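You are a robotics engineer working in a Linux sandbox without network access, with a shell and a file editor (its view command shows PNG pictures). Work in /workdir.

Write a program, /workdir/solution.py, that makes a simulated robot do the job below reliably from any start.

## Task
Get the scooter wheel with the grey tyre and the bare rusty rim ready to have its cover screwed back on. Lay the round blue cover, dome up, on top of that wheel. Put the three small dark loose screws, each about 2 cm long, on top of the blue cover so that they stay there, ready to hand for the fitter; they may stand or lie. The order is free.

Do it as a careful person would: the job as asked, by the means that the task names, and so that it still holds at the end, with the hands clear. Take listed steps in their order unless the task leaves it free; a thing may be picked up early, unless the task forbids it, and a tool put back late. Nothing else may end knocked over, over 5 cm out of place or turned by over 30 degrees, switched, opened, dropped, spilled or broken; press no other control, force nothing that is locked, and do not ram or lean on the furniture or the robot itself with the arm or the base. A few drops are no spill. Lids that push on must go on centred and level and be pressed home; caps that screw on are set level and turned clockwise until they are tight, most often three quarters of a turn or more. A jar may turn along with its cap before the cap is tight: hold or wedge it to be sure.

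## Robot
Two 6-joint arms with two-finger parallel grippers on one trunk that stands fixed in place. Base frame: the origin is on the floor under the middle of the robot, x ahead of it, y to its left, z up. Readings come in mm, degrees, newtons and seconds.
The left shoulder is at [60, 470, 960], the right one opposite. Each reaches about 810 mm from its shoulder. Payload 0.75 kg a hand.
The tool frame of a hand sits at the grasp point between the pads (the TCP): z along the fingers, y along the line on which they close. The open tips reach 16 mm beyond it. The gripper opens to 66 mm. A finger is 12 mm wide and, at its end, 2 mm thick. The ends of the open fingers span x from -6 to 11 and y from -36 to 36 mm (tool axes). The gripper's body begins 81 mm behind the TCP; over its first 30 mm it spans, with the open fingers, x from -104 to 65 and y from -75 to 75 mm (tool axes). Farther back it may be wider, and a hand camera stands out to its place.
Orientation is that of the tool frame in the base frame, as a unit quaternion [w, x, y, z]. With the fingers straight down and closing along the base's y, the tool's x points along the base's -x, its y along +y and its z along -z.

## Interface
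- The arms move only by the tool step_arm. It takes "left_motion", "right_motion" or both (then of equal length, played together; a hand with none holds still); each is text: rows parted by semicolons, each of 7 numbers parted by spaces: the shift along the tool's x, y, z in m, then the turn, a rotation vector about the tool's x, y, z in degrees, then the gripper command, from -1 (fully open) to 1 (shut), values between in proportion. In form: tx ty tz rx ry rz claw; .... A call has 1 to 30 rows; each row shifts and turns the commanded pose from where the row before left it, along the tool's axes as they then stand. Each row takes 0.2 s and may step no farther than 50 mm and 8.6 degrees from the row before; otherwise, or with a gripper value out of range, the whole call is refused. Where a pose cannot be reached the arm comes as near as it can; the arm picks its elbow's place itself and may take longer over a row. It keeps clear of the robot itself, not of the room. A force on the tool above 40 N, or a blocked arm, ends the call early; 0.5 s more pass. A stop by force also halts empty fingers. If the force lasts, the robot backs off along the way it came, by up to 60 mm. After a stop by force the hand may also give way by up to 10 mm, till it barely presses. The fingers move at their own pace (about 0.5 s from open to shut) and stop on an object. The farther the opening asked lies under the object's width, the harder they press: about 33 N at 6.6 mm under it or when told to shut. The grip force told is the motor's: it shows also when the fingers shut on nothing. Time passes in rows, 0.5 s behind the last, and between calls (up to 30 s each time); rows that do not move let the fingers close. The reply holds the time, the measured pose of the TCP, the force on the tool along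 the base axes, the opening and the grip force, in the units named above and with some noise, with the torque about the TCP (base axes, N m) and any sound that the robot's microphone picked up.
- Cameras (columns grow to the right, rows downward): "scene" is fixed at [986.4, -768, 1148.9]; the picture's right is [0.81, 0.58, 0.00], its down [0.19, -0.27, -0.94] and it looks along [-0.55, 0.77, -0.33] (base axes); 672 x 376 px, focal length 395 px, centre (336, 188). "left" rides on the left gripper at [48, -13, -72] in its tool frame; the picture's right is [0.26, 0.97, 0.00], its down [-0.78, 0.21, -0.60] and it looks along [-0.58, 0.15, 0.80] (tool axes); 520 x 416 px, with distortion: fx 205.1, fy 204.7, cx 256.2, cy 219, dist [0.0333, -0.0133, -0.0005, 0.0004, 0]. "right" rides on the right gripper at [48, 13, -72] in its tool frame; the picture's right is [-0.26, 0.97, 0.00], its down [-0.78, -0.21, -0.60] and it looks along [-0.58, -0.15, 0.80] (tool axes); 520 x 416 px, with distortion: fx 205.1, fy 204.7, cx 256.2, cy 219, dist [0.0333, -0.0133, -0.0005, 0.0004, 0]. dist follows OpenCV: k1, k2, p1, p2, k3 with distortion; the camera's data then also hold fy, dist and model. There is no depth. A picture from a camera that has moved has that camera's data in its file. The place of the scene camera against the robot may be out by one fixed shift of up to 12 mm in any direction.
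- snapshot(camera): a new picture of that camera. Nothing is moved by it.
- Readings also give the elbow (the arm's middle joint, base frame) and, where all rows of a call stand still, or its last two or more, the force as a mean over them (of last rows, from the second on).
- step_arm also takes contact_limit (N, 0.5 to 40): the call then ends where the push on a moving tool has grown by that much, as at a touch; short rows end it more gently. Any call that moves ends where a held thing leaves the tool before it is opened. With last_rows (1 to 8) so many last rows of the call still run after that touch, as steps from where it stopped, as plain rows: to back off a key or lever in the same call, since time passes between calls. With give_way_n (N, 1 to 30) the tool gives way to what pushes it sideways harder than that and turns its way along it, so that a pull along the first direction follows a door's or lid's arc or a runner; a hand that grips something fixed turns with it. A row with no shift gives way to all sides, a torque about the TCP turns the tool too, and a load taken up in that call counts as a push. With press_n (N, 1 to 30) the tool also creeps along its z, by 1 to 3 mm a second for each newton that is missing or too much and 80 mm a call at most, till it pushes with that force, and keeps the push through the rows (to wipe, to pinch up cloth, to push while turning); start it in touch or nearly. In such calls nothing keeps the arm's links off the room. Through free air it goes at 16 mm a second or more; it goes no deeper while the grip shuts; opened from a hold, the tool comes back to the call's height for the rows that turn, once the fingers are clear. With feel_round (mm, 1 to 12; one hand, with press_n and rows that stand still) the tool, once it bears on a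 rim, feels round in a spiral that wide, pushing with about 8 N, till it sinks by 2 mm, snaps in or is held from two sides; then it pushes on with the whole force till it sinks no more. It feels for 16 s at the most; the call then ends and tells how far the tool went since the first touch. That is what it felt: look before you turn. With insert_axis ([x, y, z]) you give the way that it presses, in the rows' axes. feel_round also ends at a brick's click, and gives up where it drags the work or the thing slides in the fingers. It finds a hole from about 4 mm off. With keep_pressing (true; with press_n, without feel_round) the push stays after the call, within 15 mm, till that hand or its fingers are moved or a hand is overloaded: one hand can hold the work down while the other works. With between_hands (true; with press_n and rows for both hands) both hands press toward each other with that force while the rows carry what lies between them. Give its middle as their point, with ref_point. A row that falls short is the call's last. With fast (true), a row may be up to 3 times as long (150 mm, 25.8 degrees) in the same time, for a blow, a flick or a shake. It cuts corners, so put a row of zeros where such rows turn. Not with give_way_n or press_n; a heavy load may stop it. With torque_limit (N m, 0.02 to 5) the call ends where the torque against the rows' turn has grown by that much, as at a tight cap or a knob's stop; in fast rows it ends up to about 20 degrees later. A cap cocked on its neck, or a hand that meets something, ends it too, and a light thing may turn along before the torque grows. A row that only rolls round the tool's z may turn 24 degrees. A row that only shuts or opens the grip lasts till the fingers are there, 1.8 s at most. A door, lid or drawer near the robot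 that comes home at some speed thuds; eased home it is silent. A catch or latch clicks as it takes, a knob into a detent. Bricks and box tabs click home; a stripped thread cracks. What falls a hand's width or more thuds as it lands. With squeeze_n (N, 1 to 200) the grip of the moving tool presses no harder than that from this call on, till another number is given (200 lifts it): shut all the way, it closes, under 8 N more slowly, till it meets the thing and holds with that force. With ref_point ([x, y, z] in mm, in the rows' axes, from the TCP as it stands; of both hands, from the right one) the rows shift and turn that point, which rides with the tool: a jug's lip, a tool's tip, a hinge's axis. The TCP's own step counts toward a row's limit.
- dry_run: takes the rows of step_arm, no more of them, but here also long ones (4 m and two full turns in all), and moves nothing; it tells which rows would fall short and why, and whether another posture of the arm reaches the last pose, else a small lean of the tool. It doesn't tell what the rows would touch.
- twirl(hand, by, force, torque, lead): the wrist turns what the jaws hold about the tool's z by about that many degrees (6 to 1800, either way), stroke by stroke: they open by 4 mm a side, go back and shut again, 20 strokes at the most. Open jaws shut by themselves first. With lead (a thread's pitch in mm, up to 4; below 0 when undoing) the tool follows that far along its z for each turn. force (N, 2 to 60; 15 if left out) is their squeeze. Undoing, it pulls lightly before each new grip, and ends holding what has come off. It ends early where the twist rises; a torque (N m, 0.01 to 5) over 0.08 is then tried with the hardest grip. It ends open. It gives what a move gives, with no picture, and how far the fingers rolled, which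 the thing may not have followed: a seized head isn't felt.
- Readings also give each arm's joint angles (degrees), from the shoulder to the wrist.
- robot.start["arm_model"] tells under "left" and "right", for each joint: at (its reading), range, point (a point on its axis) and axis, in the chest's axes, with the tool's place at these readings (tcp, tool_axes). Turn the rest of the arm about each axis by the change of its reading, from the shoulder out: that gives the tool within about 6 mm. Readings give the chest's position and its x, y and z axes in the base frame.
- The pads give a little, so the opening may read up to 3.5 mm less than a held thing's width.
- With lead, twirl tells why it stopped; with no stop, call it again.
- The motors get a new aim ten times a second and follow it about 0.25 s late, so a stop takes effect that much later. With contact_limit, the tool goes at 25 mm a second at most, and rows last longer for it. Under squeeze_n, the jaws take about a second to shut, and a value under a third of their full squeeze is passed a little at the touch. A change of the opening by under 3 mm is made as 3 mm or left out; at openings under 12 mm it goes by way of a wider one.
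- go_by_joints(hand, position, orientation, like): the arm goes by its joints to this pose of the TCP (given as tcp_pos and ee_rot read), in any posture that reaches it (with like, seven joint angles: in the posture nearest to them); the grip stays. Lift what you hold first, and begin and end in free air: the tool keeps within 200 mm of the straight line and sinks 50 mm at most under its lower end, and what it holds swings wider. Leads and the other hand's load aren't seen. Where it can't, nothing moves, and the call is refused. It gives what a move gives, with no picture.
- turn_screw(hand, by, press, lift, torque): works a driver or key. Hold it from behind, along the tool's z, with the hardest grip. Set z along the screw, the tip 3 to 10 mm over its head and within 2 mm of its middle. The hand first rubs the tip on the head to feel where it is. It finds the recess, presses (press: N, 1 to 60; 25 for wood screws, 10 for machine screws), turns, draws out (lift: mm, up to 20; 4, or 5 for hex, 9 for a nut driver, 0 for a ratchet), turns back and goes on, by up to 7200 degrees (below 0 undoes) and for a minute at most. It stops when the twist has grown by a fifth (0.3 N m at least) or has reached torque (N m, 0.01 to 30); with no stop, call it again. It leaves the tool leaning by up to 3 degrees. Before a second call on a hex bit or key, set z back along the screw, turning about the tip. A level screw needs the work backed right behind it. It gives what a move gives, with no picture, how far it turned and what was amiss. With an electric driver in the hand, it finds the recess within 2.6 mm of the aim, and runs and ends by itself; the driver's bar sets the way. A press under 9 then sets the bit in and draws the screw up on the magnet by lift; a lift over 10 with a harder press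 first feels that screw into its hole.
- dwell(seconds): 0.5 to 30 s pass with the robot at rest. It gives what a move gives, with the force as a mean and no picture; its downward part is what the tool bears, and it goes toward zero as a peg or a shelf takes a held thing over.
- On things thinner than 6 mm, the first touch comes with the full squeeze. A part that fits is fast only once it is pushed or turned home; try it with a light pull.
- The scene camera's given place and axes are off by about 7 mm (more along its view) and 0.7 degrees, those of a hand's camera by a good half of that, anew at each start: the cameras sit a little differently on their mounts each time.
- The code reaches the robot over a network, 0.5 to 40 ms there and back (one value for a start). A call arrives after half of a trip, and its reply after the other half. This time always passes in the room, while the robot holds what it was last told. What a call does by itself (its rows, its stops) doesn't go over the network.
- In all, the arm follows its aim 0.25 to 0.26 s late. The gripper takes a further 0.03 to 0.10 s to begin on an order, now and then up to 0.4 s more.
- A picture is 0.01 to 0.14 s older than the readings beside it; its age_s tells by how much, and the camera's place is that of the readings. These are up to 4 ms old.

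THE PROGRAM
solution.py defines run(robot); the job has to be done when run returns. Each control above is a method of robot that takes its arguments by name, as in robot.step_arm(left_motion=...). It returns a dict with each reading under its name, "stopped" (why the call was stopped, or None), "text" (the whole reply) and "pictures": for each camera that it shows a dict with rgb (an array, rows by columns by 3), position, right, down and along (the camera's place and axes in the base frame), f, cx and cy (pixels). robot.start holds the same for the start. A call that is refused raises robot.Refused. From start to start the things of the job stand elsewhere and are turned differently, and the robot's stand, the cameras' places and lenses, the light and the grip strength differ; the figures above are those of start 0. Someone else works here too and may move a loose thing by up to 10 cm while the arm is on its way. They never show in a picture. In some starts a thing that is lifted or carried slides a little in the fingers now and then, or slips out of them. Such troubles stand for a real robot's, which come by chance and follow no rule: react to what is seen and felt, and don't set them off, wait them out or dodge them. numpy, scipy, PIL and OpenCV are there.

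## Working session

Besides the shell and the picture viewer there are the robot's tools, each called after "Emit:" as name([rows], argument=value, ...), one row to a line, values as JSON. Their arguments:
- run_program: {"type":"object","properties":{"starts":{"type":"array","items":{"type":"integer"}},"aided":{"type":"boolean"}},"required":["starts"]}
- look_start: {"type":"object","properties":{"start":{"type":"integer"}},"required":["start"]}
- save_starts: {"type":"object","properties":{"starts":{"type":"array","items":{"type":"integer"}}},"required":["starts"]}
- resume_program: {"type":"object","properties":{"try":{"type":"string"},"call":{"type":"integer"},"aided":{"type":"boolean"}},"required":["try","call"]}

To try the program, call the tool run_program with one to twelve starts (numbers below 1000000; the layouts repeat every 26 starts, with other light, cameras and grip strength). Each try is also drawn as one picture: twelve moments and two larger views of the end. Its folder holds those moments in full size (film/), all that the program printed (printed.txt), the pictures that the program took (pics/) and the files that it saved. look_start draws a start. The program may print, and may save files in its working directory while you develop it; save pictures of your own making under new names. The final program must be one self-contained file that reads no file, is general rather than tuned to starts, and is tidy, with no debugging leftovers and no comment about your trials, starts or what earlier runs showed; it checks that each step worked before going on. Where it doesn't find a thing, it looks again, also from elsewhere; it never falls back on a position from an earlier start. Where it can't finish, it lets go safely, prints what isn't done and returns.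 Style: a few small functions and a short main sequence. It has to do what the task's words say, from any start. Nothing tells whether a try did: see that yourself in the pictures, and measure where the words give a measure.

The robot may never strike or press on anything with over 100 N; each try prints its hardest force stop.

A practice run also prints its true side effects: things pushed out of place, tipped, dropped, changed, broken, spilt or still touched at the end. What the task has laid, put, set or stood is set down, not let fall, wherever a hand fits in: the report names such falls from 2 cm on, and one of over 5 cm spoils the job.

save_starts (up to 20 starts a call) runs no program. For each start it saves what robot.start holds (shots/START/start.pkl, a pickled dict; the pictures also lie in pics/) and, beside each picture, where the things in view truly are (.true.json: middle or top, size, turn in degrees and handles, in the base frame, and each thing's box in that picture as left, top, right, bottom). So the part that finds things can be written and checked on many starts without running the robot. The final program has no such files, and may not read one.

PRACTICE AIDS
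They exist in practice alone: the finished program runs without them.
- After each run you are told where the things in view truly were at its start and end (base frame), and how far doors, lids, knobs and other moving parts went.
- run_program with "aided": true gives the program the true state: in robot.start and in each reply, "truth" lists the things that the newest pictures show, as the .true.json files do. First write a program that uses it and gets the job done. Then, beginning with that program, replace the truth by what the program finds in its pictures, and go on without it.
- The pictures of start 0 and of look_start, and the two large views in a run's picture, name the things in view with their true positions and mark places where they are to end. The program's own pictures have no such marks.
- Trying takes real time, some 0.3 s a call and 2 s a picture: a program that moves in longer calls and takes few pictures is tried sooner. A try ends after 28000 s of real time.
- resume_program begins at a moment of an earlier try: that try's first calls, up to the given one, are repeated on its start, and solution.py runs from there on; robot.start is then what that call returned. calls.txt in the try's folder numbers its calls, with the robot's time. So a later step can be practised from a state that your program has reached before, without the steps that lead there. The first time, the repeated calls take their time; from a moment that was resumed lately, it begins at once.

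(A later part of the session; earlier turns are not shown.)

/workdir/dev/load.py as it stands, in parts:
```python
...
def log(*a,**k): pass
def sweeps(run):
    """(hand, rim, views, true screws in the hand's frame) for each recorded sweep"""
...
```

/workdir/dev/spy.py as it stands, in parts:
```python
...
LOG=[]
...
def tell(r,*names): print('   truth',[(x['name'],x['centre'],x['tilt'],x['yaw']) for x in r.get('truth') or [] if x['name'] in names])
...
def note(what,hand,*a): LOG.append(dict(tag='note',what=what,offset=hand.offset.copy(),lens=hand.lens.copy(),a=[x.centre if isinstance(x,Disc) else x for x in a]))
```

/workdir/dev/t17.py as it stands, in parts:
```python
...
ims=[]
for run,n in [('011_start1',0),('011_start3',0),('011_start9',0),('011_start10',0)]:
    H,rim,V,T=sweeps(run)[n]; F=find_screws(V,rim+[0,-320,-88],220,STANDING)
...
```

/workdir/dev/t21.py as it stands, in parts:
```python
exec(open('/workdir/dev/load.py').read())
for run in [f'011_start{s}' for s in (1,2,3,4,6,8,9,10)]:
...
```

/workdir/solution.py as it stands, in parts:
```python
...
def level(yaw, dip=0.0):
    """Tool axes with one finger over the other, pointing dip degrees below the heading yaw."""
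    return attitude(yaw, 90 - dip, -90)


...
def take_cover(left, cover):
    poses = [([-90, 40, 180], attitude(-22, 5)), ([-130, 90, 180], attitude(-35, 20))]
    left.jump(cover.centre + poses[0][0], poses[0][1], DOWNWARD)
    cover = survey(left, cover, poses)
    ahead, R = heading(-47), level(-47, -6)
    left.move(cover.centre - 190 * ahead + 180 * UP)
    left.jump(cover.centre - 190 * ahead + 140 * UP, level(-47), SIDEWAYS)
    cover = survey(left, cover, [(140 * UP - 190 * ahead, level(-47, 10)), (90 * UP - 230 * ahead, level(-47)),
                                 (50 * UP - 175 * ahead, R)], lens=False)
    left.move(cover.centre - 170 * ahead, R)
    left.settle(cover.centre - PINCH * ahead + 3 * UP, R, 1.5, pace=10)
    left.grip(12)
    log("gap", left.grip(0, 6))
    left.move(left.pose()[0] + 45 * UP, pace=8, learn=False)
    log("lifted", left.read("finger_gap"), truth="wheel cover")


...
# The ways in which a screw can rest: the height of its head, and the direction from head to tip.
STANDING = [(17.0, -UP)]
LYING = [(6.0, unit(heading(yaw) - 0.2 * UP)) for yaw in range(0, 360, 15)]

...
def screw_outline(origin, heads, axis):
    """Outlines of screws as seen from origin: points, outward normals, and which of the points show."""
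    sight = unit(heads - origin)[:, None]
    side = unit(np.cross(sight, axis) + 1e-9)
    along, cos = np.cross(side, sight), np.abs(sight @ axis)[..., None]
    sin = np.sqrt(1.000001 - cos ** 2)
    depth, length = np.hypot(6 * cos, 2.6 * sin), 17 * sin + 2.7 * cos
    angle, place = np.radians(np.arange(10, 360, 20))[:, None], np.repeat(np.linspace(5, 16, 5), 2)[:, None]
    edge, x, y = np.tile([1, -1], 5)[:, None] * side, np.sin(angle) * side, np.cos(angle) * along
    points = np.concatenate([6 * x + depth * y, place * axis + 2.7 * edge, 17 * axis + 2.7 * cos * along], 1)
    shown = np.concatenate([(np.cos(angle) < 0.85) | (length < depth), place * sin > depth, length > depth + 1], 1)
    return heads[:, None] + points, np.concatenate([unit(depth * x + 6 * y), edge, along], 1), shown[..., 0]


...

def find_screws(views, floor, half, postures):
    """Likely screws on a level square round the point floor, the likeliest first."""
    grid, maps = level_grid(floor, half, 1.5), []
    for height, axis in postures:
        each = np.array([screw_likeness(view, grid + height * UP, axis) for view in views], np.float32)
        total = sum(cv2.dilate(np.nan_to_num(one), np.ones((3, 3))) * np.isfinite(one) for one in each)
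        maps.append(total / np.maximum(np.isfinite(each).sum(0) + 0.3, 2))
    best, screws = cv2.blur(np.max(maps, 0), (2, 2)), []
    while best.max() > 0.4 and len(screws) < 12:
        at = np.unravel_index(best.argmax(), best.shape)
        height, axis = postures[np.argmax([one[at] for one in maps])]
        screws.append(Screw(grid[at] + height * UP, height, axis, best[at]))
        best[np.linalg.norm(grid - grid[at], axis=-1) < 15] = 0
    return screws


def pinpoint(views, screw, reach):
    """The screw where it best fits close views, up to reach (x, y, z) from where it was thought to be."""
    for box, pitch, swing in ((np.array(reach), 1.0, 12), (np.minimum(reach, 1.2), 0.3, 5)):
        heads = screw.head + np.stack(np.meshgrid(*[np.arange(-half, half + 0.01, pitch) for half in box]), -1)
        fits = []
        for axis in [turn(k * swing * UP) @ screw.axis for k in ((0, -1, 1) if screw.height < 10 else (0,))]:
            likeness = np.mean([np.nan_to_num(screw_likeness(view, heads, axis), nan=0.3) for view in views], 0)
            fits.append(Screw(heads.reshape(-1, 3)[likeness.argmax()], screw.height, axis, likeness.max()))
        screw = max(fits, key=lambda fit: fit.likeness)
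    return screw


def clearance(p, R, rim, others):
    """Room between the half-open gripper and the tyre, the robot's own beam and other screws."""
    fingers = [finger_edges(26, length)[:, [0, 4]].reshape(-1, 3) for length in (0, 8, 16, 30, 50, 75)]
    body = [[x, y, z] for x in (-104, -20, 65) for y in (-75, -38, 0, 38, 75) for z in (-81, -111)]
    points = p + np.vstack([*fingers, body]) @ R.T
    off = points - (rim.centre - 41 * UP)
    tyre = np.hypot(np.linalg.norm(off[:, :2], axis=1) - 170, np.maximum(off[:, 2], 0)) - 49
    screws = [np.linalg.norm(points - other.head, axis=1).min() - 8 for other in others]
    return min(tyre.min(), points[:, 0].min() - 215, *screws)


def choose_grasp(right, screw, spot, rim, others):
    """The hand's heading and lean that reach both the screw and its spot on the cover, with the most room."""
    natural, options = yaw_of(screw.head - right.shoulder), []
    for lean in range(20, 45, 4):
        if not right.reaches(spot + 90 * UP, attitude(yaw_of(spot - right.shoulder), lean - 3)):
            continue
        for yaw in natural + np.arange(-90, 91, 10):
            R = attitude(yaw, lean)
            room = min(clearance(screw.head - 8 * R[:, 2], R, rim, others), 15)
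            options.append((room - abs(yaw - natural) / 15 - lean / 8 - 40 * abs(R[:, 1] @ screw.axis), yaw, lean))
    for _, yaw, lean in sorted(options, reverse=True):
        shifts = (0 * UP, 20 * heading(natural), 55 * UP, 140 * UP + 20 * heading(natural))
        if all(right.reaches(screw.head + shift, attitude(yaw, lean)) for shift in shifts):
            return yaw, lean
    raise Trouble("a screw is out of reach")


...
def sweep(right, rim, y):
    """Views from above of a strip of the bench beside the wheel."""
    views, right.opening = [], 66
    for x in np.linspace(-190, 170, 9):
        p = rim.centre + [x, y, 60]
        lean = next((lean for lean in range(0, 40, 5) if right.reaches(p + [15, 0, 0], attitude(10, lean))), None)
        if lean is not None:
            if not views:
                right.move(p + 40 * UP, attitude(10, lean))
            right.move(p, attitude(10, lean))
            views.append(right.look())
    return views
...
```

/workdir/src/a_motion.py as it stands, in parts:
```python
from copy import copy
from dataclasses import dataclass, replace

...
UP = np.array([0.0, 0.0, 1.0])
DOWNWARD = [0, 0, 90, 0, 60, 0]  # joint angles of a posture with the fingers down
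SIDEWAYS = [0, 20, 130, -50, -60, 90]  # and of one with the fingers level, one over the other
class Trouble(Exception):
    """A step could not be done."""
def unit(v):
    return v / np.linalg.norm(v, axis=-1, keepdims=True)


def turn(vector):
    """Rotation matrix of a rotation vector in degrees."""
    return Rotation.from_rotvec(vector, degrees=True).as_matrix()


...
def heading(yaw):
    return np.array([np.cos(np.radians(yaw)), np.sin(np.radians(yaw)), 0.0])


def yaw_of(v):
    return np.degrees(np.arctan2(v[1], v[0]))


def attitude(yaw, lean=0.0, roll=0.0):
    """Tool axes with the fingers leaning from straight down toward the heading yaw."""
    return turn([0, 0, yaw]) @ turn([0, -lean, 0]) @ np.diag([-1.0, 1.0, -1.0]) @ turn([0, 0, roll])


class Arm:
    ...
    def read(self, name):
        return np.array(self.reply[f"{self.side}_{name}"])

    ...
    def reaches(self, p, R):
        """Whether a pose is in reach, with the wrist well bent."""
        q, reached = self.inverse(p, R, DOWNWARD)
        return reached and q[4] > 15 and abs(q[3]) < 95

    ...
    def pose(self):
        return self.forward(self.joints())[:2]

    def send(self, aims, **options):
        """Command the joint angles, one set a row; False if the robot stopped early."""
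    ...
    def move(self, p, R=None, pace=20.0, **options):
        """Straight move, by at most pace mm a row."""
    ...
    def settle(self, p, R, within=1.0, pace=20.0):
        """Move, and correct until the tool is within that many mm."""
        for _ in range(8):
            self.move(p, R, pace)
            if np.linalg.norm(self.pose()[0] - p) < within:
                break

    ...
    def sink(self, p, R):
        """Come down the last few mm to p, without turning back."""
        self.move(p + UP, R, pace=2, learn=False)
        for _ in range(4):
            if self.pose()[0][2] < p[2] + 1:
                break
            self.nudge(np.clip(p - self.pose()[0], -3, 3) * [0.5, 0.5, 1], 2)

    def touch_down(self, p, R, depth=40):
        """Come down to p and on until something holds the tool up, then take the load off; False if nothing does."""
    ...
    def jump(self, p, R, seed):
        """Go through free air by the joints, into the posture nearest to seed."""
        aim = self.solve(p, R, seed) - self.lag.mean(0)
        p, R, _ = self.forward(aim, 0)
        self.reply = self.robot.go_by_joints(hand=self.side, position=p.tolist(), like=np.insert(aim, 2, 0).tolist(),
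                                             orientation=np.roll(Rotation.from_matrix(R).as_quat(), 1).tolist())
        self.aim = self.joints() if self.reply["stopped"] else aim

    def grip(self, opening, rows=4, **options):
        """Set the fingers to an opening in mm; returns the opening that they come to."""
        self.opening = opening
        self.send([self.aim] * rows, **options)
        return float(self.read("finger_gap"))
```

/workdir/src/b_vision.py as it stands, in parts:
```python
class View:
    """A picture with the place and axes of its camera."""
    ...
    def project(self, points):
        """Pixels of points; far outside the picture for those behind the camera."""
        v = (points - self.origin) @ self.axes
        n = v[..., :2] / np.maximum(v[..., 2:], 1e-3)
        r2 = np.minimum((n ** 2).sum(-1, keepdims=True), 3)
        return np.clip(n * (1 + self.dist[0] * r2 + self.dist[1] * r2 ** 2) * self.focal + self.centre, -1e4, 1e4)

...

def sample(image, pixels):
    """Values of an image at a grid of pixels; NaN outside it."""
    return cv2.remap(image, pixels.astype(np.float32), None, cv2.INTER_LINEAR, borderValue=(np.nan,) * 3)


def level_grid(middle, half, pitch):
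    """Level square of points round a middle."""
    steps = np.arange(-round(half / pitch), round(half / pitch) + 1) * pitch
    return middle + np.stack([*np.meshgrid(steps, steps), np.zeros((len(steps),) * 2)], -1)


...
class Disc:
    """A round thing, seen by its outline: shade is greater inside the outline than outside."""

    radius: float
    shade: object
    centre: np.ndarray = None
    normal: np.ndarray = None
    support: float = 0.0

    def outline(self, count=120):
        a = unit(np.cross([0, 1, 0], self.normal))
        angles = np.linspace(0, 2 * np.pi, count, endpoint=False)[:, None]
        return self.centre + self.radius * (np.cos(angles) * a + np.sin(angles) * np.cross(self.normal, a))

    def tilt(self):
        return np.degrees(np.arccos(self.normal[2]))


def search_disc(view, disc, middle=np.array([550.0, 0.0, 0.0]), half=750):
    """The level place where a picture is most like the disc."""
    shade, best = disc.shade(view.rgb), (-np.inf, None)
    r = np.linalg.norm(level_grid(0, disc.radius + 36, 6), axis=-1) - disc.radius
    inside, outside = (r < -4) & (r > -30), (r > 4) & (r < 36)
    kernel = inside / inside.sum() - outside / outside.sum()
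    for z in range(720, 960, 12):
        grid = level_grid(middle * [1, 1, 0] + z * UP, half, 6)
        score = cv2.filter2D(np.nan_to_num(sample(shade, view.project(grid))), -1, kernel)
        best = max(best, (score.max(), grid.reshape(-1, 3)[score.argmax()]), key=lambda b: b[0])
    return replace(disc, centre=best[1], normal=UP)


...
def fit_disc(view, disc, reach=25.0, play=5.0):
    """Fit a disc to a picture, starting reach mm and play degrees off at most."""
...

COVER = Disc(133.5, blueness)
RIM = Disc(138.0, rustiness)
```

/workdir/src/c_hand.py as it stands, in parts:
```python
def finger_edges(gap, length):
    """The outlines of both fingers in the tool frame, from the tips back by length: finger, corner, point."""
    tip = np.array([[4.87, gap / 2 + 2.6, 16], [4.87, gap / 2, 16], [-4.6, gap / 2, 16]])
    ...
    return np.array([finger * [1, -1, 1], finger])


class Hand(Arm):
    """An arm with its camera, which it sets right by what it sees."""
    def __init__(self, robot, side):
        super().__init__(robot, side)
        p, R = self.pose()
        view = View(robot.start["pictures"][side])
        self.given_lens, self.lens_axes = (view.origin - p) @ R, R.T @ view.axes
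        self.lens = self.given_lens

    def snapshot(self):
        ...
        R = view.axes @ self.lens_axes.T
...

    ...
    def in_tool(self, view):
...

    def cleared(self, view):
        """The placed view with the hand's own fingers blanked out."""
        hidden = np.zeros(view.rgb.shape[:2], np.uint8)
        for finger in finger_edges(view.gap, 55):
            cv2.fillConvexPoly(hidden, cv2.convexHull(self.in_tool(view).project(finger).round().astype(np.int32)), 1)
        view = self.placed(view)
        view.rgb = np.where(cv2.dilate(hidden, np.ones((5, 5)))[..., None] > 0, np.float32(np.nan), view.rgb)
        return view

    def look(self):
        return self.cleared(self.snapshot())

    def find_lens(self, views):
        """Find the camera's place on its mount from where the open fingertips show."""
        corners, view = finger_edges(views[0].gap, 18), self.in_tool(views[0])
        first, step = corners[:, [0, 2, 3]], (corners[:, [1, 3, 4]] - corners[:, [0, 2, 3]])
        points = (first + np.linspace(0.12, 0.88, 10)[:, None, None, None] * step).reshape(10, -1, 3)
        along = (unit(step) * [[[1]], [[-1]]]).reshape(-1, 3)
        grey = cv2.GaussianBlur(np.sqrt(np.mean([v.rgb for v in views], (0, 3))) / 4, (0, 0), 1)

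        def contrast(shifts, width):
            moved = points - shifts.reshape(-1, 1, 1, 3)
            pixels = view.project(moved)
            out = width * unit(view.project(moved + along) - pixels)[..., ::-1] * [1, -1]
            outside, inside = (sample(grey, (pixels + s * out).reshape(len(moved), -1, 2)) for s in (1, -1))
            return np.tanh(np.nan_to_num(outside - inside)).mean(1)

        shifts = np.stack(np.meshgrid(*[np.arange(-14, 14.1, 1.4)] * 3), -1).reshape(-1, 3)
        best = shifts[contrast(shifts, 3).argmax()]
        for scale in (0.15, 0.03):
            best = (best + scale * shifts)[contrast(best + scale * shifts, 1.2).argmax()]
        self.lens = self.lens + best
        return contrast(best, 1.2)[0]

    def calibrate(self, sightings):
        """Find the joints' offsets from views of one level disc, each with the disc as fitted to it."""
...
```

```bash
cd /workdir; cat > src/d_cover.py <<'E'


PINCH = 116.0  # distance of the grasp point from the cover's middle


def locate(view, disc, least=0.45):
    """The disc where it fits a picture best, be it at its last place or another; None if it isn't seen."""
    starts = [search_disc(view, disc)] + ([] if disc.centre is None else [disc])
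    fits = [(start, fit_disc(view, start)) for start in starts]
    good = [fit for start, fit in fits if fit.support >= least and np.linalg.norm(fit.centre - start.centre) < 80]
    return max(good, key=lambda fit: fit.support, default=None)


def scene_view(robot):
    return View(robot.snapshot(camera="scene")["pictures"]["scene"])


def find(hand, disc):
    """Look for a disc with the scene camera, and failing that with the hand's from several places."""
    found = locate(scene_view(hand.robot), disc, 0.6)
    for yaw in np.sign(hand.shoulder[1]) * np.array([-45, -25, 0]):
        if not found:
            hand.jump(hand.shoulder + 400 * heading(yaw) + 130 * UP, attitude(yaw, 15), DOWNWARD)
            found = locate(hand.look(), disc)
    if not found:
        raise Trouble(f"the {disc.name} is nowhere to be seen")
    return found


def survey(hand, disc, poses):
    """Look at a level disc from these poses about it, and set the hand right by it."""
    for _ in range(3):
        views = []
        for shift, R in poses:
            hand.move(disc.centre + shift, R)
            views.append(hand.snapshot())
        if hand.lens is hand.given_lens:
            hand.find_lens(views)
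        sightings = [(view, fit) for view in map(hand.cleared, views) if (fit := locate(view, disc, 0.35))]
        if len(sightings) > 1:
            offset, found = hand.calibrate(sightings)
            log(hand.side, hand.lens - hand.given_lens, offset, found.centre, found.support, [int(100 * f.support) for _, f in sightings])
            if found.support > 0.35:
                hand.offset = offset
                return found
        disc = sightings[-1][1] if sightings else find(hand, disc)
    raise Trouble(f"the {disc.name} cannot be made out from close by")


def level(yaw, dip=0.0):
    """Tool axes with one finger over the other, pointing dip degrees below the heading yaw."""
    return attitude(yaw, 90 - dip, -90)


def wheel_poses(right, rim):
    """Poses about the rim's middle from which the right hand sees the whole wheel."""
    yaw = yaw_of(rim.centre - right.shoulder)
    return [(up * UP - back * heading(yaw), attitude(yaw, lean)) for up, back, lean in ((230, 200, 20), (140, 100, 32), (190, 140, 30))]


def survey_wheel(right):
    rim = find(right, RIM)
    poses = wheel_poses(right, rim)
    right.jump(rim.centre + poses[0][0], poses[0][1], DOWNWARD)
    return survey(right, rim, poses)


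def take_cover(left):
    """Pinch the cover by its overhanging edge and lift it; False if it isn't had."""
    first = find(left, COVER)
    seen = locate(scene_view(left.robot), first)

    def moved():
        now = seen and locate(scene_view(left.robot), seen)
        return now and np.linalg.norm(now.centre - seen.centre) > 15

    poses = [([-90, 40, 180], attitude(-22, 5)), ([-130, 90, 180], attitude(-35, 20))]
    left.opening = 66
    left.jump(first.centre + poses[0][0], poses[0][1], DOWNWARD)
    cover = survey(left, first, poses)
    ahead, R = heading(-47), level(-47, -6)
    left.move(cover.centre - 190 * ahead + 180 * UP)
    left.jump(cover.centre - 190 * ahead + 140 * UP, level(-47), SIDEWAYS)
    cover = survey(left, cover, [(140 * UP - 190 * ahead, level(-47, 10)), (90 * UP - 230 * ahead, level(-47)),
                                 (50 * UP - 175 * ahead, R)])
    left.move(cover.centre - 170 * ahead, R)
    if moved():
        return False
    left.settle(cover.centre - PINCH * ahead + 3 * UP, R, 1.5, pace=10)
    if moved():
        return False
    left.grip(12)
    left.grip(0, 6)
    log("gap", left.read("finger_gap"), truth="wheel cover")
    if left.holds():
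        left.move(left.pose()[0] + 45 * UP, pace=8, learn=False)
    log("lifted", left.read("finger_gap"), truth="wheel cover")
    return left.holds()


def lower_cover(left, right, rim, yaw):
    """Bring the held cover down aslant till its far edge rests on the rim; where it then is, or None if it is lost."""
    ahead = heading(yaw)
    left.move((rim.centre - PINCH * ahead) * [1, 1, 0] + left.pose()[0][2] * UP, level(yaw, -6), pace=12)
    held = locate(right.look(), replace(COVER, centre=left.pose()[0] + PINCH * ahead, normal=UP))
    log("carried", left.read("finger_gap"), held and held.support, truth="wheel cover")
    slant = turn(18 * np.cross(UP, ahead))
    for above in (20, 3):
        if not (held and left.holds()):
            return None
        goal = replace(held, normal=slant @ UP,
                       centre=rim.centre + above * UP + (COVER.radius + 4) * ahead - COVER.radius * slant @ ahead)
        (p, R), swing = left.pose(), turn(np.degrees(np.cross(held.normal, goal.normal)))
        left.settle(goal.centre + swing @ (p - held.centre), swing @ R, pace=10)
        held = locate(right.look(), goal)
        log("held", held and held.centre - goal.centre, held and round(held.tilt(), 1), left.read("finger_gap"), truth="wheel cover")
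    return held if left.holds() else None


def ease_off(left, held, rim, yaw):
    """Open and dip the fingers so that the cover's near edge slides down the lower one onto the rim."""
    (p, R), ahead = left.pose(), heading(yaw)
    edge = held.centre - COVER.radius * unit(ahead - held.normal * (ahead @ held.normal))
    shift = rim.centre - (COVER.radius - 4) * ahead + 30 * UP - edge
    dip, rest = np.degrees(np.arcsin(-R[2, 2])), p - 17 * R[:, 2]
    for share in (0.15, 0.35, 0.6, 1):
        R, left.opening = level(yaw, dip + share * (43 - dip)), min(66, 4 + 110 * share)
        left.move(rest + share * shift + 17 * R[:, 2] - left.opening / 2 * R[:, 1], R, pace=6)
    for _ in range(4):
        left.move(left.pose()[0] - 14 * ahead, R, pace=4)


def cover_wheel(left, right, rim):
    """Lay the cover on the wheel, and see that it lies level in the middle."""
    yaw = yaw_of(rim.centre - left.shoulder) + 18
    for _ in range(4):
        if take_cover(left) and (held := lower_cover(left, right, rim, yaw)):
            ease_off(left, held, rim, yaw)
        else:
            left.let_go()
        left.park()
        laid = locate(right.look(), replace(COVER, centre=rim.centre, normal=UP))
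        log("laid", laid and laid.centre - rim.centre, laid and laid.tilt(), laid and laid.support, truth="wheel cover")
        if laid and np.linalg.norm(laid.centre - rim.centre) < 20 and laid.tilt() < 6:
            return laid
    raise Trouble("the cover does not lie on the wheel")
E
python - <<'E'
p='/workdir/src/b_vision.py'; s=open(p).read()
s=s.replace('''    radius: float
    shade: object''','''    name: str
    radius: float
    shade: object''').replace('Disc(133.5, blueness)','Disc("cover", 133.5, blueness)').replace('Disc(138.0, rustiness)','Disc("wheel", 138.0, rustiness)')
s=s.replace('''def search_disc(view, disc, middle=np.array([550.0, 0.0, 0.0]), half=750):
    """The level place where a picture is most like the disc."""''','''def search_disc(view, disc):
    """The level place in front of the robot where a picture is most like the disc."""''').replace('level_grid(middle * [1, 1, 0] + z * UP, half, 6)','level_grid([550, 0, z], 750, 6)')
open(p,'w').write(s)
p='/workdir/src/a_motion.py'; s=open(p).read()
s=s.rstrip('\n')+'''

    def holds(self):
        return self.opening == 0 and 2 < self.read("finger_gap") < 25

    def let_go(self):
        """Set down whatever the fingers hold, open them and draw them back."""
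        p, R = self.pose()
        if self.holds():
            self.touch_down(p - 4 * UP, R, 200)
        self.grip(66)
        self.move(self.pose()[0] - 60 * R[:, 2], R, pace=8)

    def park(self):
        p, R = self.pose()
        self.move(p * [1, 1, 0] + max(p[2], self.shoulder[2] + 30) * UP, R)
        self.jump(self.shoulder + [300, 0, 120], attitude(0), DOWNWARD)
'''
s=s.replace('''opening in mm; returns the opening that they come to."""
        self.opening = opening
        self.send([self.aim] * rows, **options)
        return float(self.read("finger_gap"))''','''opening in mm."""
        self.opening = opening
        self.send([self.aim] * rows)''').replace('def grip(self, opening, rows=4, **options)','def grip(self, opening, rows=4)')
open(p,'w').write(s)
p='/workdir/src/c_hand.py'; s=open(p).read()
s=s.replace("        return contrast(best, 1.2)[0]\n","")
open(p,'w').write(s)
E
cat > src/e_screws.py <<'E'


WHEEL_HEIGHT = 90.0  # of the rim over the bench
DOME_HEIGHT = 18.0  # of the laid cover's top over the rim
# The ways in which a screw can rest: the height of its head, and the direction from head to tip.
POSTURES = [(17.0, -UP)] + [(6.0, unit(heading(yaw) - 0.2 * UP)) for yaw in range(0, 360, 15)]


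@dataclass
class Screw:
    head: np.ndarray
    height: float
    axis: np.ndarray
    likeness: float

    def stands(self):
        return self.height > 10

    def ends(self):
        return np.array([self.head, self.head + 15 * self.axis])


def screw_outline(origin, heads, axis):
    """Outlines of screws as seen from origin: points, outward normals, and which of the points show."""
    sight = unit(heads - origin)[:, None]
    side = unit(np.cross(sight, axis) + 1e-9)
    along, cos = np.cross(side, sight), np.abs(sight @ axis)[..., None]
    sin = np.sqrt(1.000001 - cos ** 2)
    depth, length = np.hypot(6 * cos, 2.6 * sin), 17 * sin + 2.7 * cos
    angle, place = np.radians(np.arange(10, 360, 20))[:, None], np.repeat(np.linspace(5, 16, 5), 2)[:, None]
    edge, x, y = np.tile([1, -1], 5)[:, None] * side, np.sin(angle) * side, np.cos(angle) * along
    points = np.concatenate([6 * x + depth * y, place * axis + 2.7 * edge, 17 * axis + 2.7 * cos * along], 1)
    shown = np.concatenate([(np.cos(angle) < 0.85) | (length < depth), place * sin > depth, length > depth + 1], 1)
    return heads[:, None] + points, np.concatenate([unit(depth * x + 6 * y), edge, along], 1), shown[..., 0]


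def screw_likeness(view, heads, axis):
    """How much of a dark, reddish screw's outline shows for each place of its head; NaN where the view doesn't tell."""
    shade = cv2.GaussianBlur(np.log(view.rgb + 8) @ np.float32([-3, 4, 0]), (0, 0), 0.7)
    places, likeness = heads.reshape(-1, 3), np.full(heads.shape[:-1], np.nan)
    distance = np.linalg.norm(places - view.origin, axis=1)
    visible = np.isfinite(sample(shade, view.project(heads.reshape(len(heads), -1, 3)))).ravel()
    in_view = np.flatnonzero(visible & (distance < 270))
    for first in range(0, len(in_view), 5000):
        some = in_view[first:first + 5000]
        points, normals, shown = screw_outline(view.origin, places[some], axis)
        normals *= 0.4 + distance[some, None, None] / 300
        outside, inside = (sample(shade, view.project(points + k * normals)) for k in (1.3, -0.7))
        edges = np.tanh((outside - inside) / 0.15)
        seen = shown & np.isfinite(edges)
        mean = np.where(seen, edges, 0).sum(1) / np.maximum(seen.sum(1), 1)
        likeness.flat[some] = np.where(seen.sum(1) > 0.7 * shown.sum(1), mean, np.nan)
    return likeness


def find_screws(views, floor, half):
    """Likely screws on a level square round the point floor, the likeliest first."""
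    grid, maps = level_grid(floor, half, 1.5), []
    for height, axis in POSTURES:
        each = np.array([screw_likeness(view, grid + height * UP, axis) for view in views], np.float32)
        total = sum(cv2.dilate(np.nan_to_num(one), np.ones((3, 3))) * np.isfinite(one) for one in each)
        maps.append(total / np.maximum(np.isfinite(each).sum(0) + 0.3, min(2, len(views))))
    best, screws = cv2.blur(np.max(maps, 0), (2, 2)), []
    while best.max() > 0.4 and len(screws) < 12:
        at = np.unravel_index(best.argmax(), best.shape)
        height, axis = POSTURES[np.argmax([one[at] for one in maps])]
        screws.append(Screw(grid[at] + height * UP, height, axis, best[at]))
        best[np.linalg.norm(grid - grid[at], axis=-1) < 20] = 0
    return screws


def pinpoint(views, screw, reach):
    """The screw where it best fits close views, up to reach (x, y, z) from where it was thought to be."""
    for box, pitch, swing in ((np.array(reach), 1.0, 12), (np.minimum(reach, 1.2), 0.3, 5)):
        heads = screw.head + np.stack(np.meshgrid(*[np.arange(-half, half + 0.01, pitch) for half in box]), -1)
        fits = []
        for axis in [turn(k * swing * UP) @ screw.axis for k in ((0,) if screw.stands() else (0, -1, 1))]:
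            likeness = np.mean([np.nan_to_num(screw_likeness(view, heads, axis), nan=0.3) for view in views], 0)
            fits.append(Screw(heads.reshape(-1, 3)[likeness.argmax()], screw.height, axis, likeness.max()))
        screw = max(fits, key=lambda fit: fit.likeness)
    return screw


def without_tyre(view, rim):
    """The view with the wheel blanked out, whose tread is full of small dark shapes."""
    rings = [replace(rim, radius=r, centre=rim.centre + z * UP).outline() for r, z in ((214, -45), (205, -15), (180, 4))]
    points = np.vstack(rings)
    return view.blanked([view.project(points[(points - view.origin) @ view.axes[:, 2] > 20])])


def sweep(right, rim, y):
    """Views from above of a strip of the bench beside the wheel."""
    views, right.opening = [], 66
    for x in np.linspace(-190, 130, 8):
        p = rim.centre + [x, y, 60]
        lean = next((lean for lean in range(0, 40, 5) if right.reaches(p + [15, 0, 0], attitude(10, lean))), None)
        if lean is not None:
            if not views:
                right.move(p + 40 * UP, attitude(10, lean))
            right.move(p, attitude(10, lean))
            views.append(without_tyre(right.look(), rim))
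    return views


def loose_screws(right, rim, misses):
    """Screws on the bench, the likeliest first; the search is widened while none is beyond doubt."""
    views = []
    for y in (-300, -410):
        note("sweep", right, rim)
        views += sweep(right, rim, y)
        note("swept", right, rim)
        screws = find_screws(views, rim.centre + [0, -330, -WHEEL_HEIGHT], 240)
        for screw in screws:
            screw.likeness -= 0.1 * sum(np.linalg.norm(screw.head - miss) < 25 for miss in misses)
        screws = sorted((s for s in screws if s.likeness > 0.55), key=lambda s: -s.likeness)
        log("loose", [(int(100 * s.likeness), "S" if s.stands() else "L", true_distance(s.head)) for s in screws[:5]])
        if screws and screws[0].likeness > 0.8:
            break
    return screws


def screws_on_cover(right, cover):
    """The cover and the places of the screws on it: small patches that are neither blue nor bright."""
    yaw, counts = yaw_of(cover.centre - right.shoulder), []
    for swing in (-20, 20):
        right.opening = 66
        right.move(cover.centre + 120 * UP - 75 * heading(yaw + swing), attitude(yaw + swing, 35))
        view = right.look()
        cover = fit if (fit := fit_disc(view, cover, 10, 1)).support > 0.35 else cover
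        grid = level_grid(cover.centre + (DOME_HEIGHT + 10) * UP, 90, 0.7)
        red, _, blue = np.moveaxis(sample(view.rgb, view.project(grid)), -1, 0)
        dull = (blue - red < 0.3 * (blue + red + 20)) & (blue < 170) & (np.linalg.norm(grid - grid.mean((0, 1)), axis=-1) < 88)
        dull = cv2.morphologyEx(dull.astype(np.uint8), cv2.MORPH_OPEN, np.ones((4, 4)))
        count, labels = cv2.connectedComponents(cv2.dilate(dull, np.ones((5, 5))))
        patches = [grid[(labels == k) & (dull > 0)] for k in range(1, count)]
        counts.append([patch.mean(0) for patch in patches if len(patch) > 60])
        log("on cover", fit.support, [(len(patch), *(patch.mean(0) - cover.centre)[:2].round().astype(int).tolist()) for patch in patches])
    return cover, max(counts, key=len)
E
cat > src/f_fetch.py <<'E'


def clearance(p, R, rim, others):
    """Room between the half-open gripper and the tyre, the robot's own beam and other screws."""
    fingers = [finger_edges(28, length)[:, [0, 4]].reshape(-1, 3) for length in (0, 8, 16, 30, 50, 75)]
    body = [[x, y, z] for x in (-104, -20, 65) for y in (-75, -38, 0, 38, 75) for z in (-81, -111)]
    points = p + np.vstack([*fingers, body]) @ R.T
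    off = points - (rim.centre - 41 * UP)
    tyre = np.hypot(np.linalg.norm(off[:, :2], axis=1) - 170, np.maximum(off[:, 2], 0)) - 49
    screws = [np.linalg.norm(points - end, axis=1).min() - 8 for other in others for end in other.ends()]
    return min(tyre.min(), points[:, 0].min() - 215, *screws)


def astride(screw, R, over):
    """Where the TCP is with the screw's head between the fingers, and their tips that far over the ground."""
    along = (screw.height - over - 4.9 * R[2, 0] * -1) / -R[2, 2]
    return screw.head + (along - 16) * R[:, 2] + 5 * (screw.axis @ R[:, 1]) * R[:, 1]


def choose_grasp(right, screw, rim, others, wanted_lean):
    """The hand's heading and lean with the most room round a screw, and the fingers across a lying one."""
    natural, options = yaw_of(screw.head - right.shoulder), []
    for lean in range(0, 45, 4):
        for yaw in natural + np.arange(-120, 121, 10):
            R = attitude(yaw, lean)
            room = min(clearance(astride(screw, R, 0), R, rim, others), 12)
            tipping = max(wanted_lean - lean - 4, 0) / (2 if screw.stands() else 10)
            options.append((room - abs(yaw - natural) / 15 - lean / 8 - tipping - 30 * abs(R[:, 1] @ screw.axis), yaw, lean))
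    for _, yaw, lean in sorted(options, reverse=True):
        shifts = (-15 * UP, 20 * heading(natural), -20 * heading(natural), 140 * UP + 20 * heading(natural))
        if all(right.reaches(screw.head + shift, attitude(yaw, lean)) for shift in shifts):
            return yaw, lean
    raise Trouble("a screw is out of reach")


def approach(right, screw, rim, others, wanted_lean):
    """Hover over a screw and look at it more closely; the screw and the grasp for it, or None if it isn't there."""
    right.opening = 30
    for up in (125, 60):
        yaw, lean = choose_grasp(right, screw, rim, others, wanted_lean)
        R = attitude(yaw, lean)
        right.move(screw.head * [1, 1, 0] + (rim.centre[2] + 70) * UP, R)
        right.move(screw.head + up * UP, R)
        seen = find_screws([right.look()], screw.head - screw.height * UP, 30)
        log("  hover", up, round(yaw), lean, [(int(100 * s.likeness), "S" if s.stands() else "L", (s.head - screw.head)[:2]) for s in seen[:2]], truth=screw.head)
        if not seen or seen[0].likeness < 0.55:
            return None
        screw = seen[0]
    return screw, yaw, lean


def pick_screw(right, screw, R):
    """Feel for the bench beside a screw, then take it by its head; its ends in the tool frame, or None."""
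    right.move(astride(screw, R, 35), R)
    screw = pinpoint([right.look()], screw, (12, 12, 0))
    log("  low", screw.likeness, truth=screw.head)
    if screw.likeness < 0.6:
        return None
    right.move(astride(screw, R, 24), R, pace=6)
    if not right.touch_down(astride(screw, R, 12), R):
        return None
    p, axes = right.pose()
    ground, view = (p + finger_edges(right.opening, 0).reshape(-1, 3) @ axes.T)[:, 2].min(), right.look()
    log("  bench", ground + screw.height - screw.head[2], truth=screw.head)
    screw.head = view.origin + (screw.head - view.origin) * (ground + screw.height - view.origin[2]) / (screw.head - view.origin)[2]
    for reach in (25, 6, 4, 4):
        screw = pinpoint([view], screw, (reach, reach, 0))
        grasp = astride(screw, R, 8 if screw.stands() else 0.5)
        log("  align", screw.likeness, (grasp - right.pose()[0]) @ R, truth=screw.head)
        if screw.likeness < 0.55:
            return None
        if np.linalg.norm(grasp - right.pose()[0]) < 2:
            break
        right.settle(grasp + 7 * UP, R, 1.5, pace=6)
        right.sink(grasp, R)
        view = right.look()
    ends = (screw.ends() - right.pose()[0]) @ R * [1, 0, 1]
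    right.grip(0, 6)
    log("  grip", right.read("finger_gap"), truth=screw.head)
    right.move(right.pose()[0] + 25 * UP, R, pace=6)
    return ends if right.holds() else None


def choose_spot(right, cover, placed):
    """A free spot near the flat middle of the dome, the farther ones first."""
    yaw = yaw_of(cover.centre - right.shoulder)
    spots = [cover.centre + DOME_HEIGHT * UP + r * heading(yaw + angle)
             for r, angle in ((19, 60), (19, -60), (19, 180), (32, 120), (32, -120), (40, 180), (36, 0))]
    return max(spots, key=lambda spot: min([22] + [np.linalg.norm((spot - other)[:2]) for other in placed]))


def least_lean(right, spot):
    """The least lean at which the hand reaches a spot and the space over it."""
    yaw = yaw_of(spot - right.shoulder)
    return next((lean for lean in range(4, 60, 4) if right.reaches(spot + 75 * UP, attitude(yaw, lean - 3))), 60)


def set_screw(right, ends, spot, lean):
    """Carry the held screw to its spot, lower it until the cover bears it, and let go; False if it is lost on the way."""
    right.move(right.pose()[0] * [1, 1, 0] + (spot[2] + 55) * UP)
    R = attitude(yaw_of(spot - right.shoulder), lean)
    ends = ends @ R.T
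    goal = spot - ends.mean(0) * [1, 1, 0] - min(ends[0, 2] - 6, ends[1, 2] - 2) * UP
    for above in (45, 22):
        if not right.holds():
            return False
        right.move(goal + above * UP, R)
    right.look()
    borne = right.touch_down(goal + 9 * UP, R)
    log("  down", borne, right.pose()[0] - goal, right.read("finger_gap"), truth=spot)
    had, gap = right.holds(), right.read("finger_gap")
    right.grip(max(gap + 4, 13.5), 3)
    right.grip(right.opening + 6.5, 3)
    right.move(right.pose()[0] + 25 * UP, R, pace=5)
    log("  left", truth=spot)
    return had


def bring_screws(right, rim, cover):
    """Bring screws from the bench until three are seen on the cover."""
    placed, misses, brought = [], [], 0
    for _ in range(12):
        spot = choose_spot(right, cover, placed)
        loose, lean = loose_screws(right, rim, misses), least_lean(right, spot)
        if not loose:
            break
        near = approach(right, loose[0], rim, [screw for screw in loose[1:] if screw.likeness > 0.7], lean)
        ends = pick_screw(right, near[0], attitude(*near[1:])) if near else None
        if ends is None:
            misses.append(loose[0].head)
        else:
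            brought += set_screw(right, ends, spot, max(lean, near[2]))
        right.move(right.pose()[0] * [1, 1, 0] + (rim.centre[2] + 100) * UP)
        if ends is not None:
            cover, placed = screws_on_cover(right, cover)
        if min(brought, len(placed)) >= 3:
            break
    if len(placed) < 3:
        raise Trouble(f"only {len(placed)} of the three screws are seen on the cover")


def run(robot):
    left, right = Hand(robot, "left"), Hand(robot, "right")
    try:
        rim = survey_wheel(right)
        cover = cover_wheel(left, right, rim)
        bring_screws(right, rim, replace(cover, centre=cover.centre * [1, 1, 0] + rim.centre[2] * UP, normal=UP))
    except (Trouble, robot.Refused) as trouble:
        print("Not done:", trouble)
    for hand in (left, right):
        with suppress(Trouble, robot.Refused):
            if hand.holds():
                hand.let_go()
            hand.park()
E
python - <<'E'
p='/workdir/src/a_motion.py'; s=open(p).read()
s=s.replace("from copy import copy\n","from contextlib import suppress\nfrom copy import copy\n"); open(p,'w').write(s)
p='/workdir/src/b_vision.py'; s=open(p).read()
s=s.replace('''

def sample(image''','''
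    def blanked(self, outlines):
        """The view with NaN for what lies within these convex outlines."""
        hidden, view = np.zeros(self.rgb.shape[:2], np.uint8), copy(self)
        for pixels in filter(len, outlines):
            cv2.fillConvexPoly(hidden, cv2.convexHull(pixels.round().astype(np.int32)), 1)
        view.rgb = np.where(cv2.dilate(hidden, np.ones((5, 5)))[..., None] > 0, np.float32(np.nan), self.rgb)
        return view


def sample(image''',1); open(p,'w').write(s)
p='/workdir/src/c_hand.py'; s=open(p).read()
a=s.index("        hidden = np.zeros"); b=s.index("    def look")
s=s[:a]+"        return self.placed(view).blanked(self.in_tool(view).project(finger_edges(view.gap, 55)))\n\n"+s[b:]; open(p,'w').write(s)
E
cat >> dev/spy.py <<'E'
def true_distance(p):
    T=[]
    for e in LOG[::-1][:40]:
        T+=[t['centre'] for t in e.get('truth') or [] if t['name']=='cover screw']
    return int(min([np.linalg.norm((np.array(c)-p)[:2]) for c in T],default=-1))
E
cat > build.sh <<'E'
#!/bin/bash
cd /workdir; cat src/[a-y]*.py $1 dev/spy.py > solution.py; python -m py_compile solution.py
E
chmod +x build.sh; ./build.sh; python - <<'E'
exec(open('/workdir/dev/load.py').read())
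R=attitude(20,30); s=Screw(np.array([400,-300,737.]),17,-UP,1); p=astride(s,R,0); print(R, (p+finger_edges(30,0).reshape(-1,3)@R.T)[:,2].min(), (s.head-p)@R)
H,rim,V,T=sweeps('011_start6')[1]; rim=replace(RIM,centre=rim,normal=UP); t=time.time()
F=find_screws([without_tyre(v,rim) for v in V],rim.centre+[0,-330,-90],240); print(time.time()-t,T,[(s.head,s.height,round(s.likeness,2)) for s in F[:6]])
for s in F[:3]:
    t=time.time(); print(choose_grasp(H,s,rim,[],least_lean(H,rim.centre)),least_lean(H,rim.centre),time.time()-t)
E
```

```text
[[-0.8 -0.3  0.5]
 [-0.3  0.9  0.2]
 [-0.5  0.  -0.9]] 720.015 [-0.  -0.  -0.8]
25.39595127105713 [(array([ 578.1, -236.4,  728. ]), 0), (array([ 424.1, -297.4,  723. ]), 79), (array([ 639.1, -194.4,  723. ]), 79)] [(array([ 424.6, -286.4,  722. ]), 6.0, np.float64(0.89)), (array([ 576.1, -232.4,  733. ]), 17.0, np.float64(0.89)), (array([ 763.6, -254.9,  722. ]), 6.0, np.float64(0.74)), (array([ 748.6, -329.9,  722. ]), 6.0, np.float64(0.69)), (array([ 627.1, -313.4,  722. ]), 6.0, np.float64(0.64)), (array([ 729.1, -308.9,  722. ]), 6.0, np.float64(0.64))]
(np.float64(46.717273291945084), 0) 36 0.2076873779296875
(np.float64(84.71269868205059), 32) 36 0.21247172355651855Traceback (most recent call last):
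  File "<stdin>", line 6, in <module>
  File "<string>", line 729, in choose_grasp
Trouble: a screw is out of reach
```

```bash
cd /workdir; python - <<'E'
p='/workdir/src/e_screws.py'; s=open(p).read()
a=s.index('def screw_likeness'); b=s.index('def find_screws')
s=s[:a]+'''def screw_shade(view):
    """The view as two layers: one that is low where it is dark and reddish, one that tells how small such patches stand out."""
    shade, view = cv2.GaussianBlur(np.log(view.rgb + 8) @ np.float32([-3, 4, 0]), (0, 0), 0.7), copy(view)
    smooth = cv2.GaussianBlur(np.nan_to_num(shade, nan=np.nanmedian(shade)), (0, 0), 1.2)
    patches = cv2.dilate(cv2.morphologyEx(smooth, cv2.MORPH_BLACKHAT, np.ones((35, 35))), np.ones((15, 15)))
    view.shade, view.patches = shade, patches + 0 * shade
    return view


def screw_likeness(view, heads, axis):
    """How much of a screw's outline shows for each place of its head; NaN where the view doesn't tell."""
    places = heads.reshape(-1, 3)
    distance = np.linalg.norm(places - view.origin, axis=1)
    patches = sample(view.patches, view.project(heads.reshape(len(heads), -1, 3))).ravel()
    likeness = np.where(distance < 270, 0 * patches, np.nan)
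    worth = np.flatnonzero((patches > 0.25) & (distance < 270))
    for first in range(0, len(worth), 5000):
        some = worth[first:first + 5000]
        points, normals, shown = screw_outline(view.origin, places[some], axis)
        normals *= 0.4 + distance[some, None, None] / 300
        outside, inside = (sample(view.shade, view.project(points + k * normals)) for k in (1.3, -0.7))
        edges = np.tanh((outside - inside) / 0.15)
        seen = shown & np.isfinite(edges)
        mean = np.where(seen, edges, 0).sum(1) / np.maximum(seen.sum(1), 1)
        likeness[some] = np.where(seen.sum(1) > 0.7 * shown.sum(1), mean, np.nan)
    return likeness.reshape(heads.shape[:-1])


'''+s[b:]
s=s.replace("grid, maps = level_grid(floor, half, 1.5), []","views, grid, maps = [screw_shade(view) for view in views], level_grid(floor, half, 1.5), []")
s=s.replace('''from where it was thought to be."""
''','''from where it was thought to be."""
    views = [screw_shade(view) for view in views]
''')
open('/workdir/dev/e_alt.py','w').write(s)
E
python - <<'E'
exec(open('/workdir/dev/load.py').read()); exec(open('/workdir/dev/e_alt.py').read())
for run,n in (('011_start6',1),('011_start9',0),('011_start1',0)):
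    H,rim,V,T=sweeps(run)[n]; rim=replace(RIM,centre=rim,normal=UP); t=time.time()
    F=find_screws([without_tyre(v,rim) for v in V],rim.centre+[0,-330,-90],240); print(time.time()-t,[(s.head,s.height,round(s.likeness,2)) for s in F[:5]])
    w=screw_shade(V[3]); print(np.nanpercentile(w.patches,[10,25,50,75,90])*100)
E
```

```text
10.950581312179565 [(array([ 424.6, -286.4,  722. ]), 6.0, np.float64(0.89)), (array([ 576.1, -232.4,  733. ]), 17.0, np.float64(0.89)), (array([ 763.6, -254.9,  722. ]), 6.0, np.float64(0.74)), (array([ 748.6, -329.9,  722. ]), 6.0, np.float64(0.69)), (array([ 627.1, -313.4,  722. ]), 6.0, np.float64(0.64))]
[   6.6   11.6   37.9   77.5  116.9]
11.471089124679565 [(array([ 402.2, -311.9,  734.7]), 17.0, np.float64(0.92)), (array([ 486.2, -374.9,  734.7]), 17.0, np.float64(0.92)), (array([ 519.2, -406.4,  734.7]), 17.0, np.float64(0.75)), (array([ 630.2, -386.9,  723.7]), 6.0, np.float64(0.71)), (array([ 693.2, -328.4,  723.7]), 6.0, np.float64(0.68))]
[   7.3   11.8   41.8   82.1  121.5]
11.543068647384644 [(array([ 472.3, -271.4,  726.9]), 17.0, np.float64(0.92)), (array([ 587.8, -298.4,  726.9]), 17.0, np.float64(0.89)), (array([ 695.8, -202.4,  715.9]), 6.0, np.float64(0.78)), (array([ 704.8, -346.4,  715.9]), 6.0, np.float64(0.75)), (array([ 743.8, -380.9,  715.9]), 6.0, np.float64(0.68))]
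[   9.2   15.    53.    87.2  126. ]
```

```bash
cd /workdir; python - <<'E'
p='/workdir/src/e_screws.py'; s=open(p).read()
s=s.replace("POSTURES = [(17.0, -UP)] + [","STANDING = [(17.0, -UP)]\nANY_WAY = STANDING + [")
s=s.replace("def find_screws(views, floor, half):","def find_screws(views, floor, half, postures):").replace("in POSTURES:","in postures:").replace("= POSTURES[","= postures[")
a=s.index("        screws = find_screws(views, rim"); b=s.index("def screws_on_cover")
s=s[:a]+'''        for postures in (STANDING, ANY_WAY):
            screws = find_screws(views, rim.centre + [0, -330, -WHEEL_HEIGHT], 240, postures)
            for screw in screws:
                screw.likeness -= 0.1 * sum(np.linalg.norm(screw.head - miss) < 25 for miss in misses)
            screws = sorted((s for s in screws if s.likeness > 0.55), key=lambda s: -s.likeness)
            log("loose", [(int(100 * s.likeness), "S" if s.stands() else "L", true_distance(s.head)) for s in screws[:4]])
            if screws and screws[0].likeness > 0.82:
                return screws
    return screws


'''+s[b:]
open(p,'w').write(s)
p='/workdir/src/f_fetch.py'; s=open(p).read()
s=s.replace("screw.height * UP, 30)","screw.height * UP, 30, ANY_WAY)").replace("- 4.9 * R[2, 0] * -1","+ 4.9 * R[2, 0]")
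s=s.replace('''    raise Trouble("a screw is out of reach")
''','''    return None
''').replace('''        yaw, lean = choose_grasp(right, screw, rim, others, wanted_lean)
        R = attitude(yaw, lean)
''','''        grasp = choose_grasp(right, screw, rim, others, wanted_lean)
        if grasp is None:
            return None
        R = attitude(*grasp)
''').replace("up, round(yaw), lean,","up, np.round(grasp),").replace("return screw, yaw, lean","return screw, *grasp")
open(p,'w').write(s)
E
./build.sh
```

```text
(no output)
```

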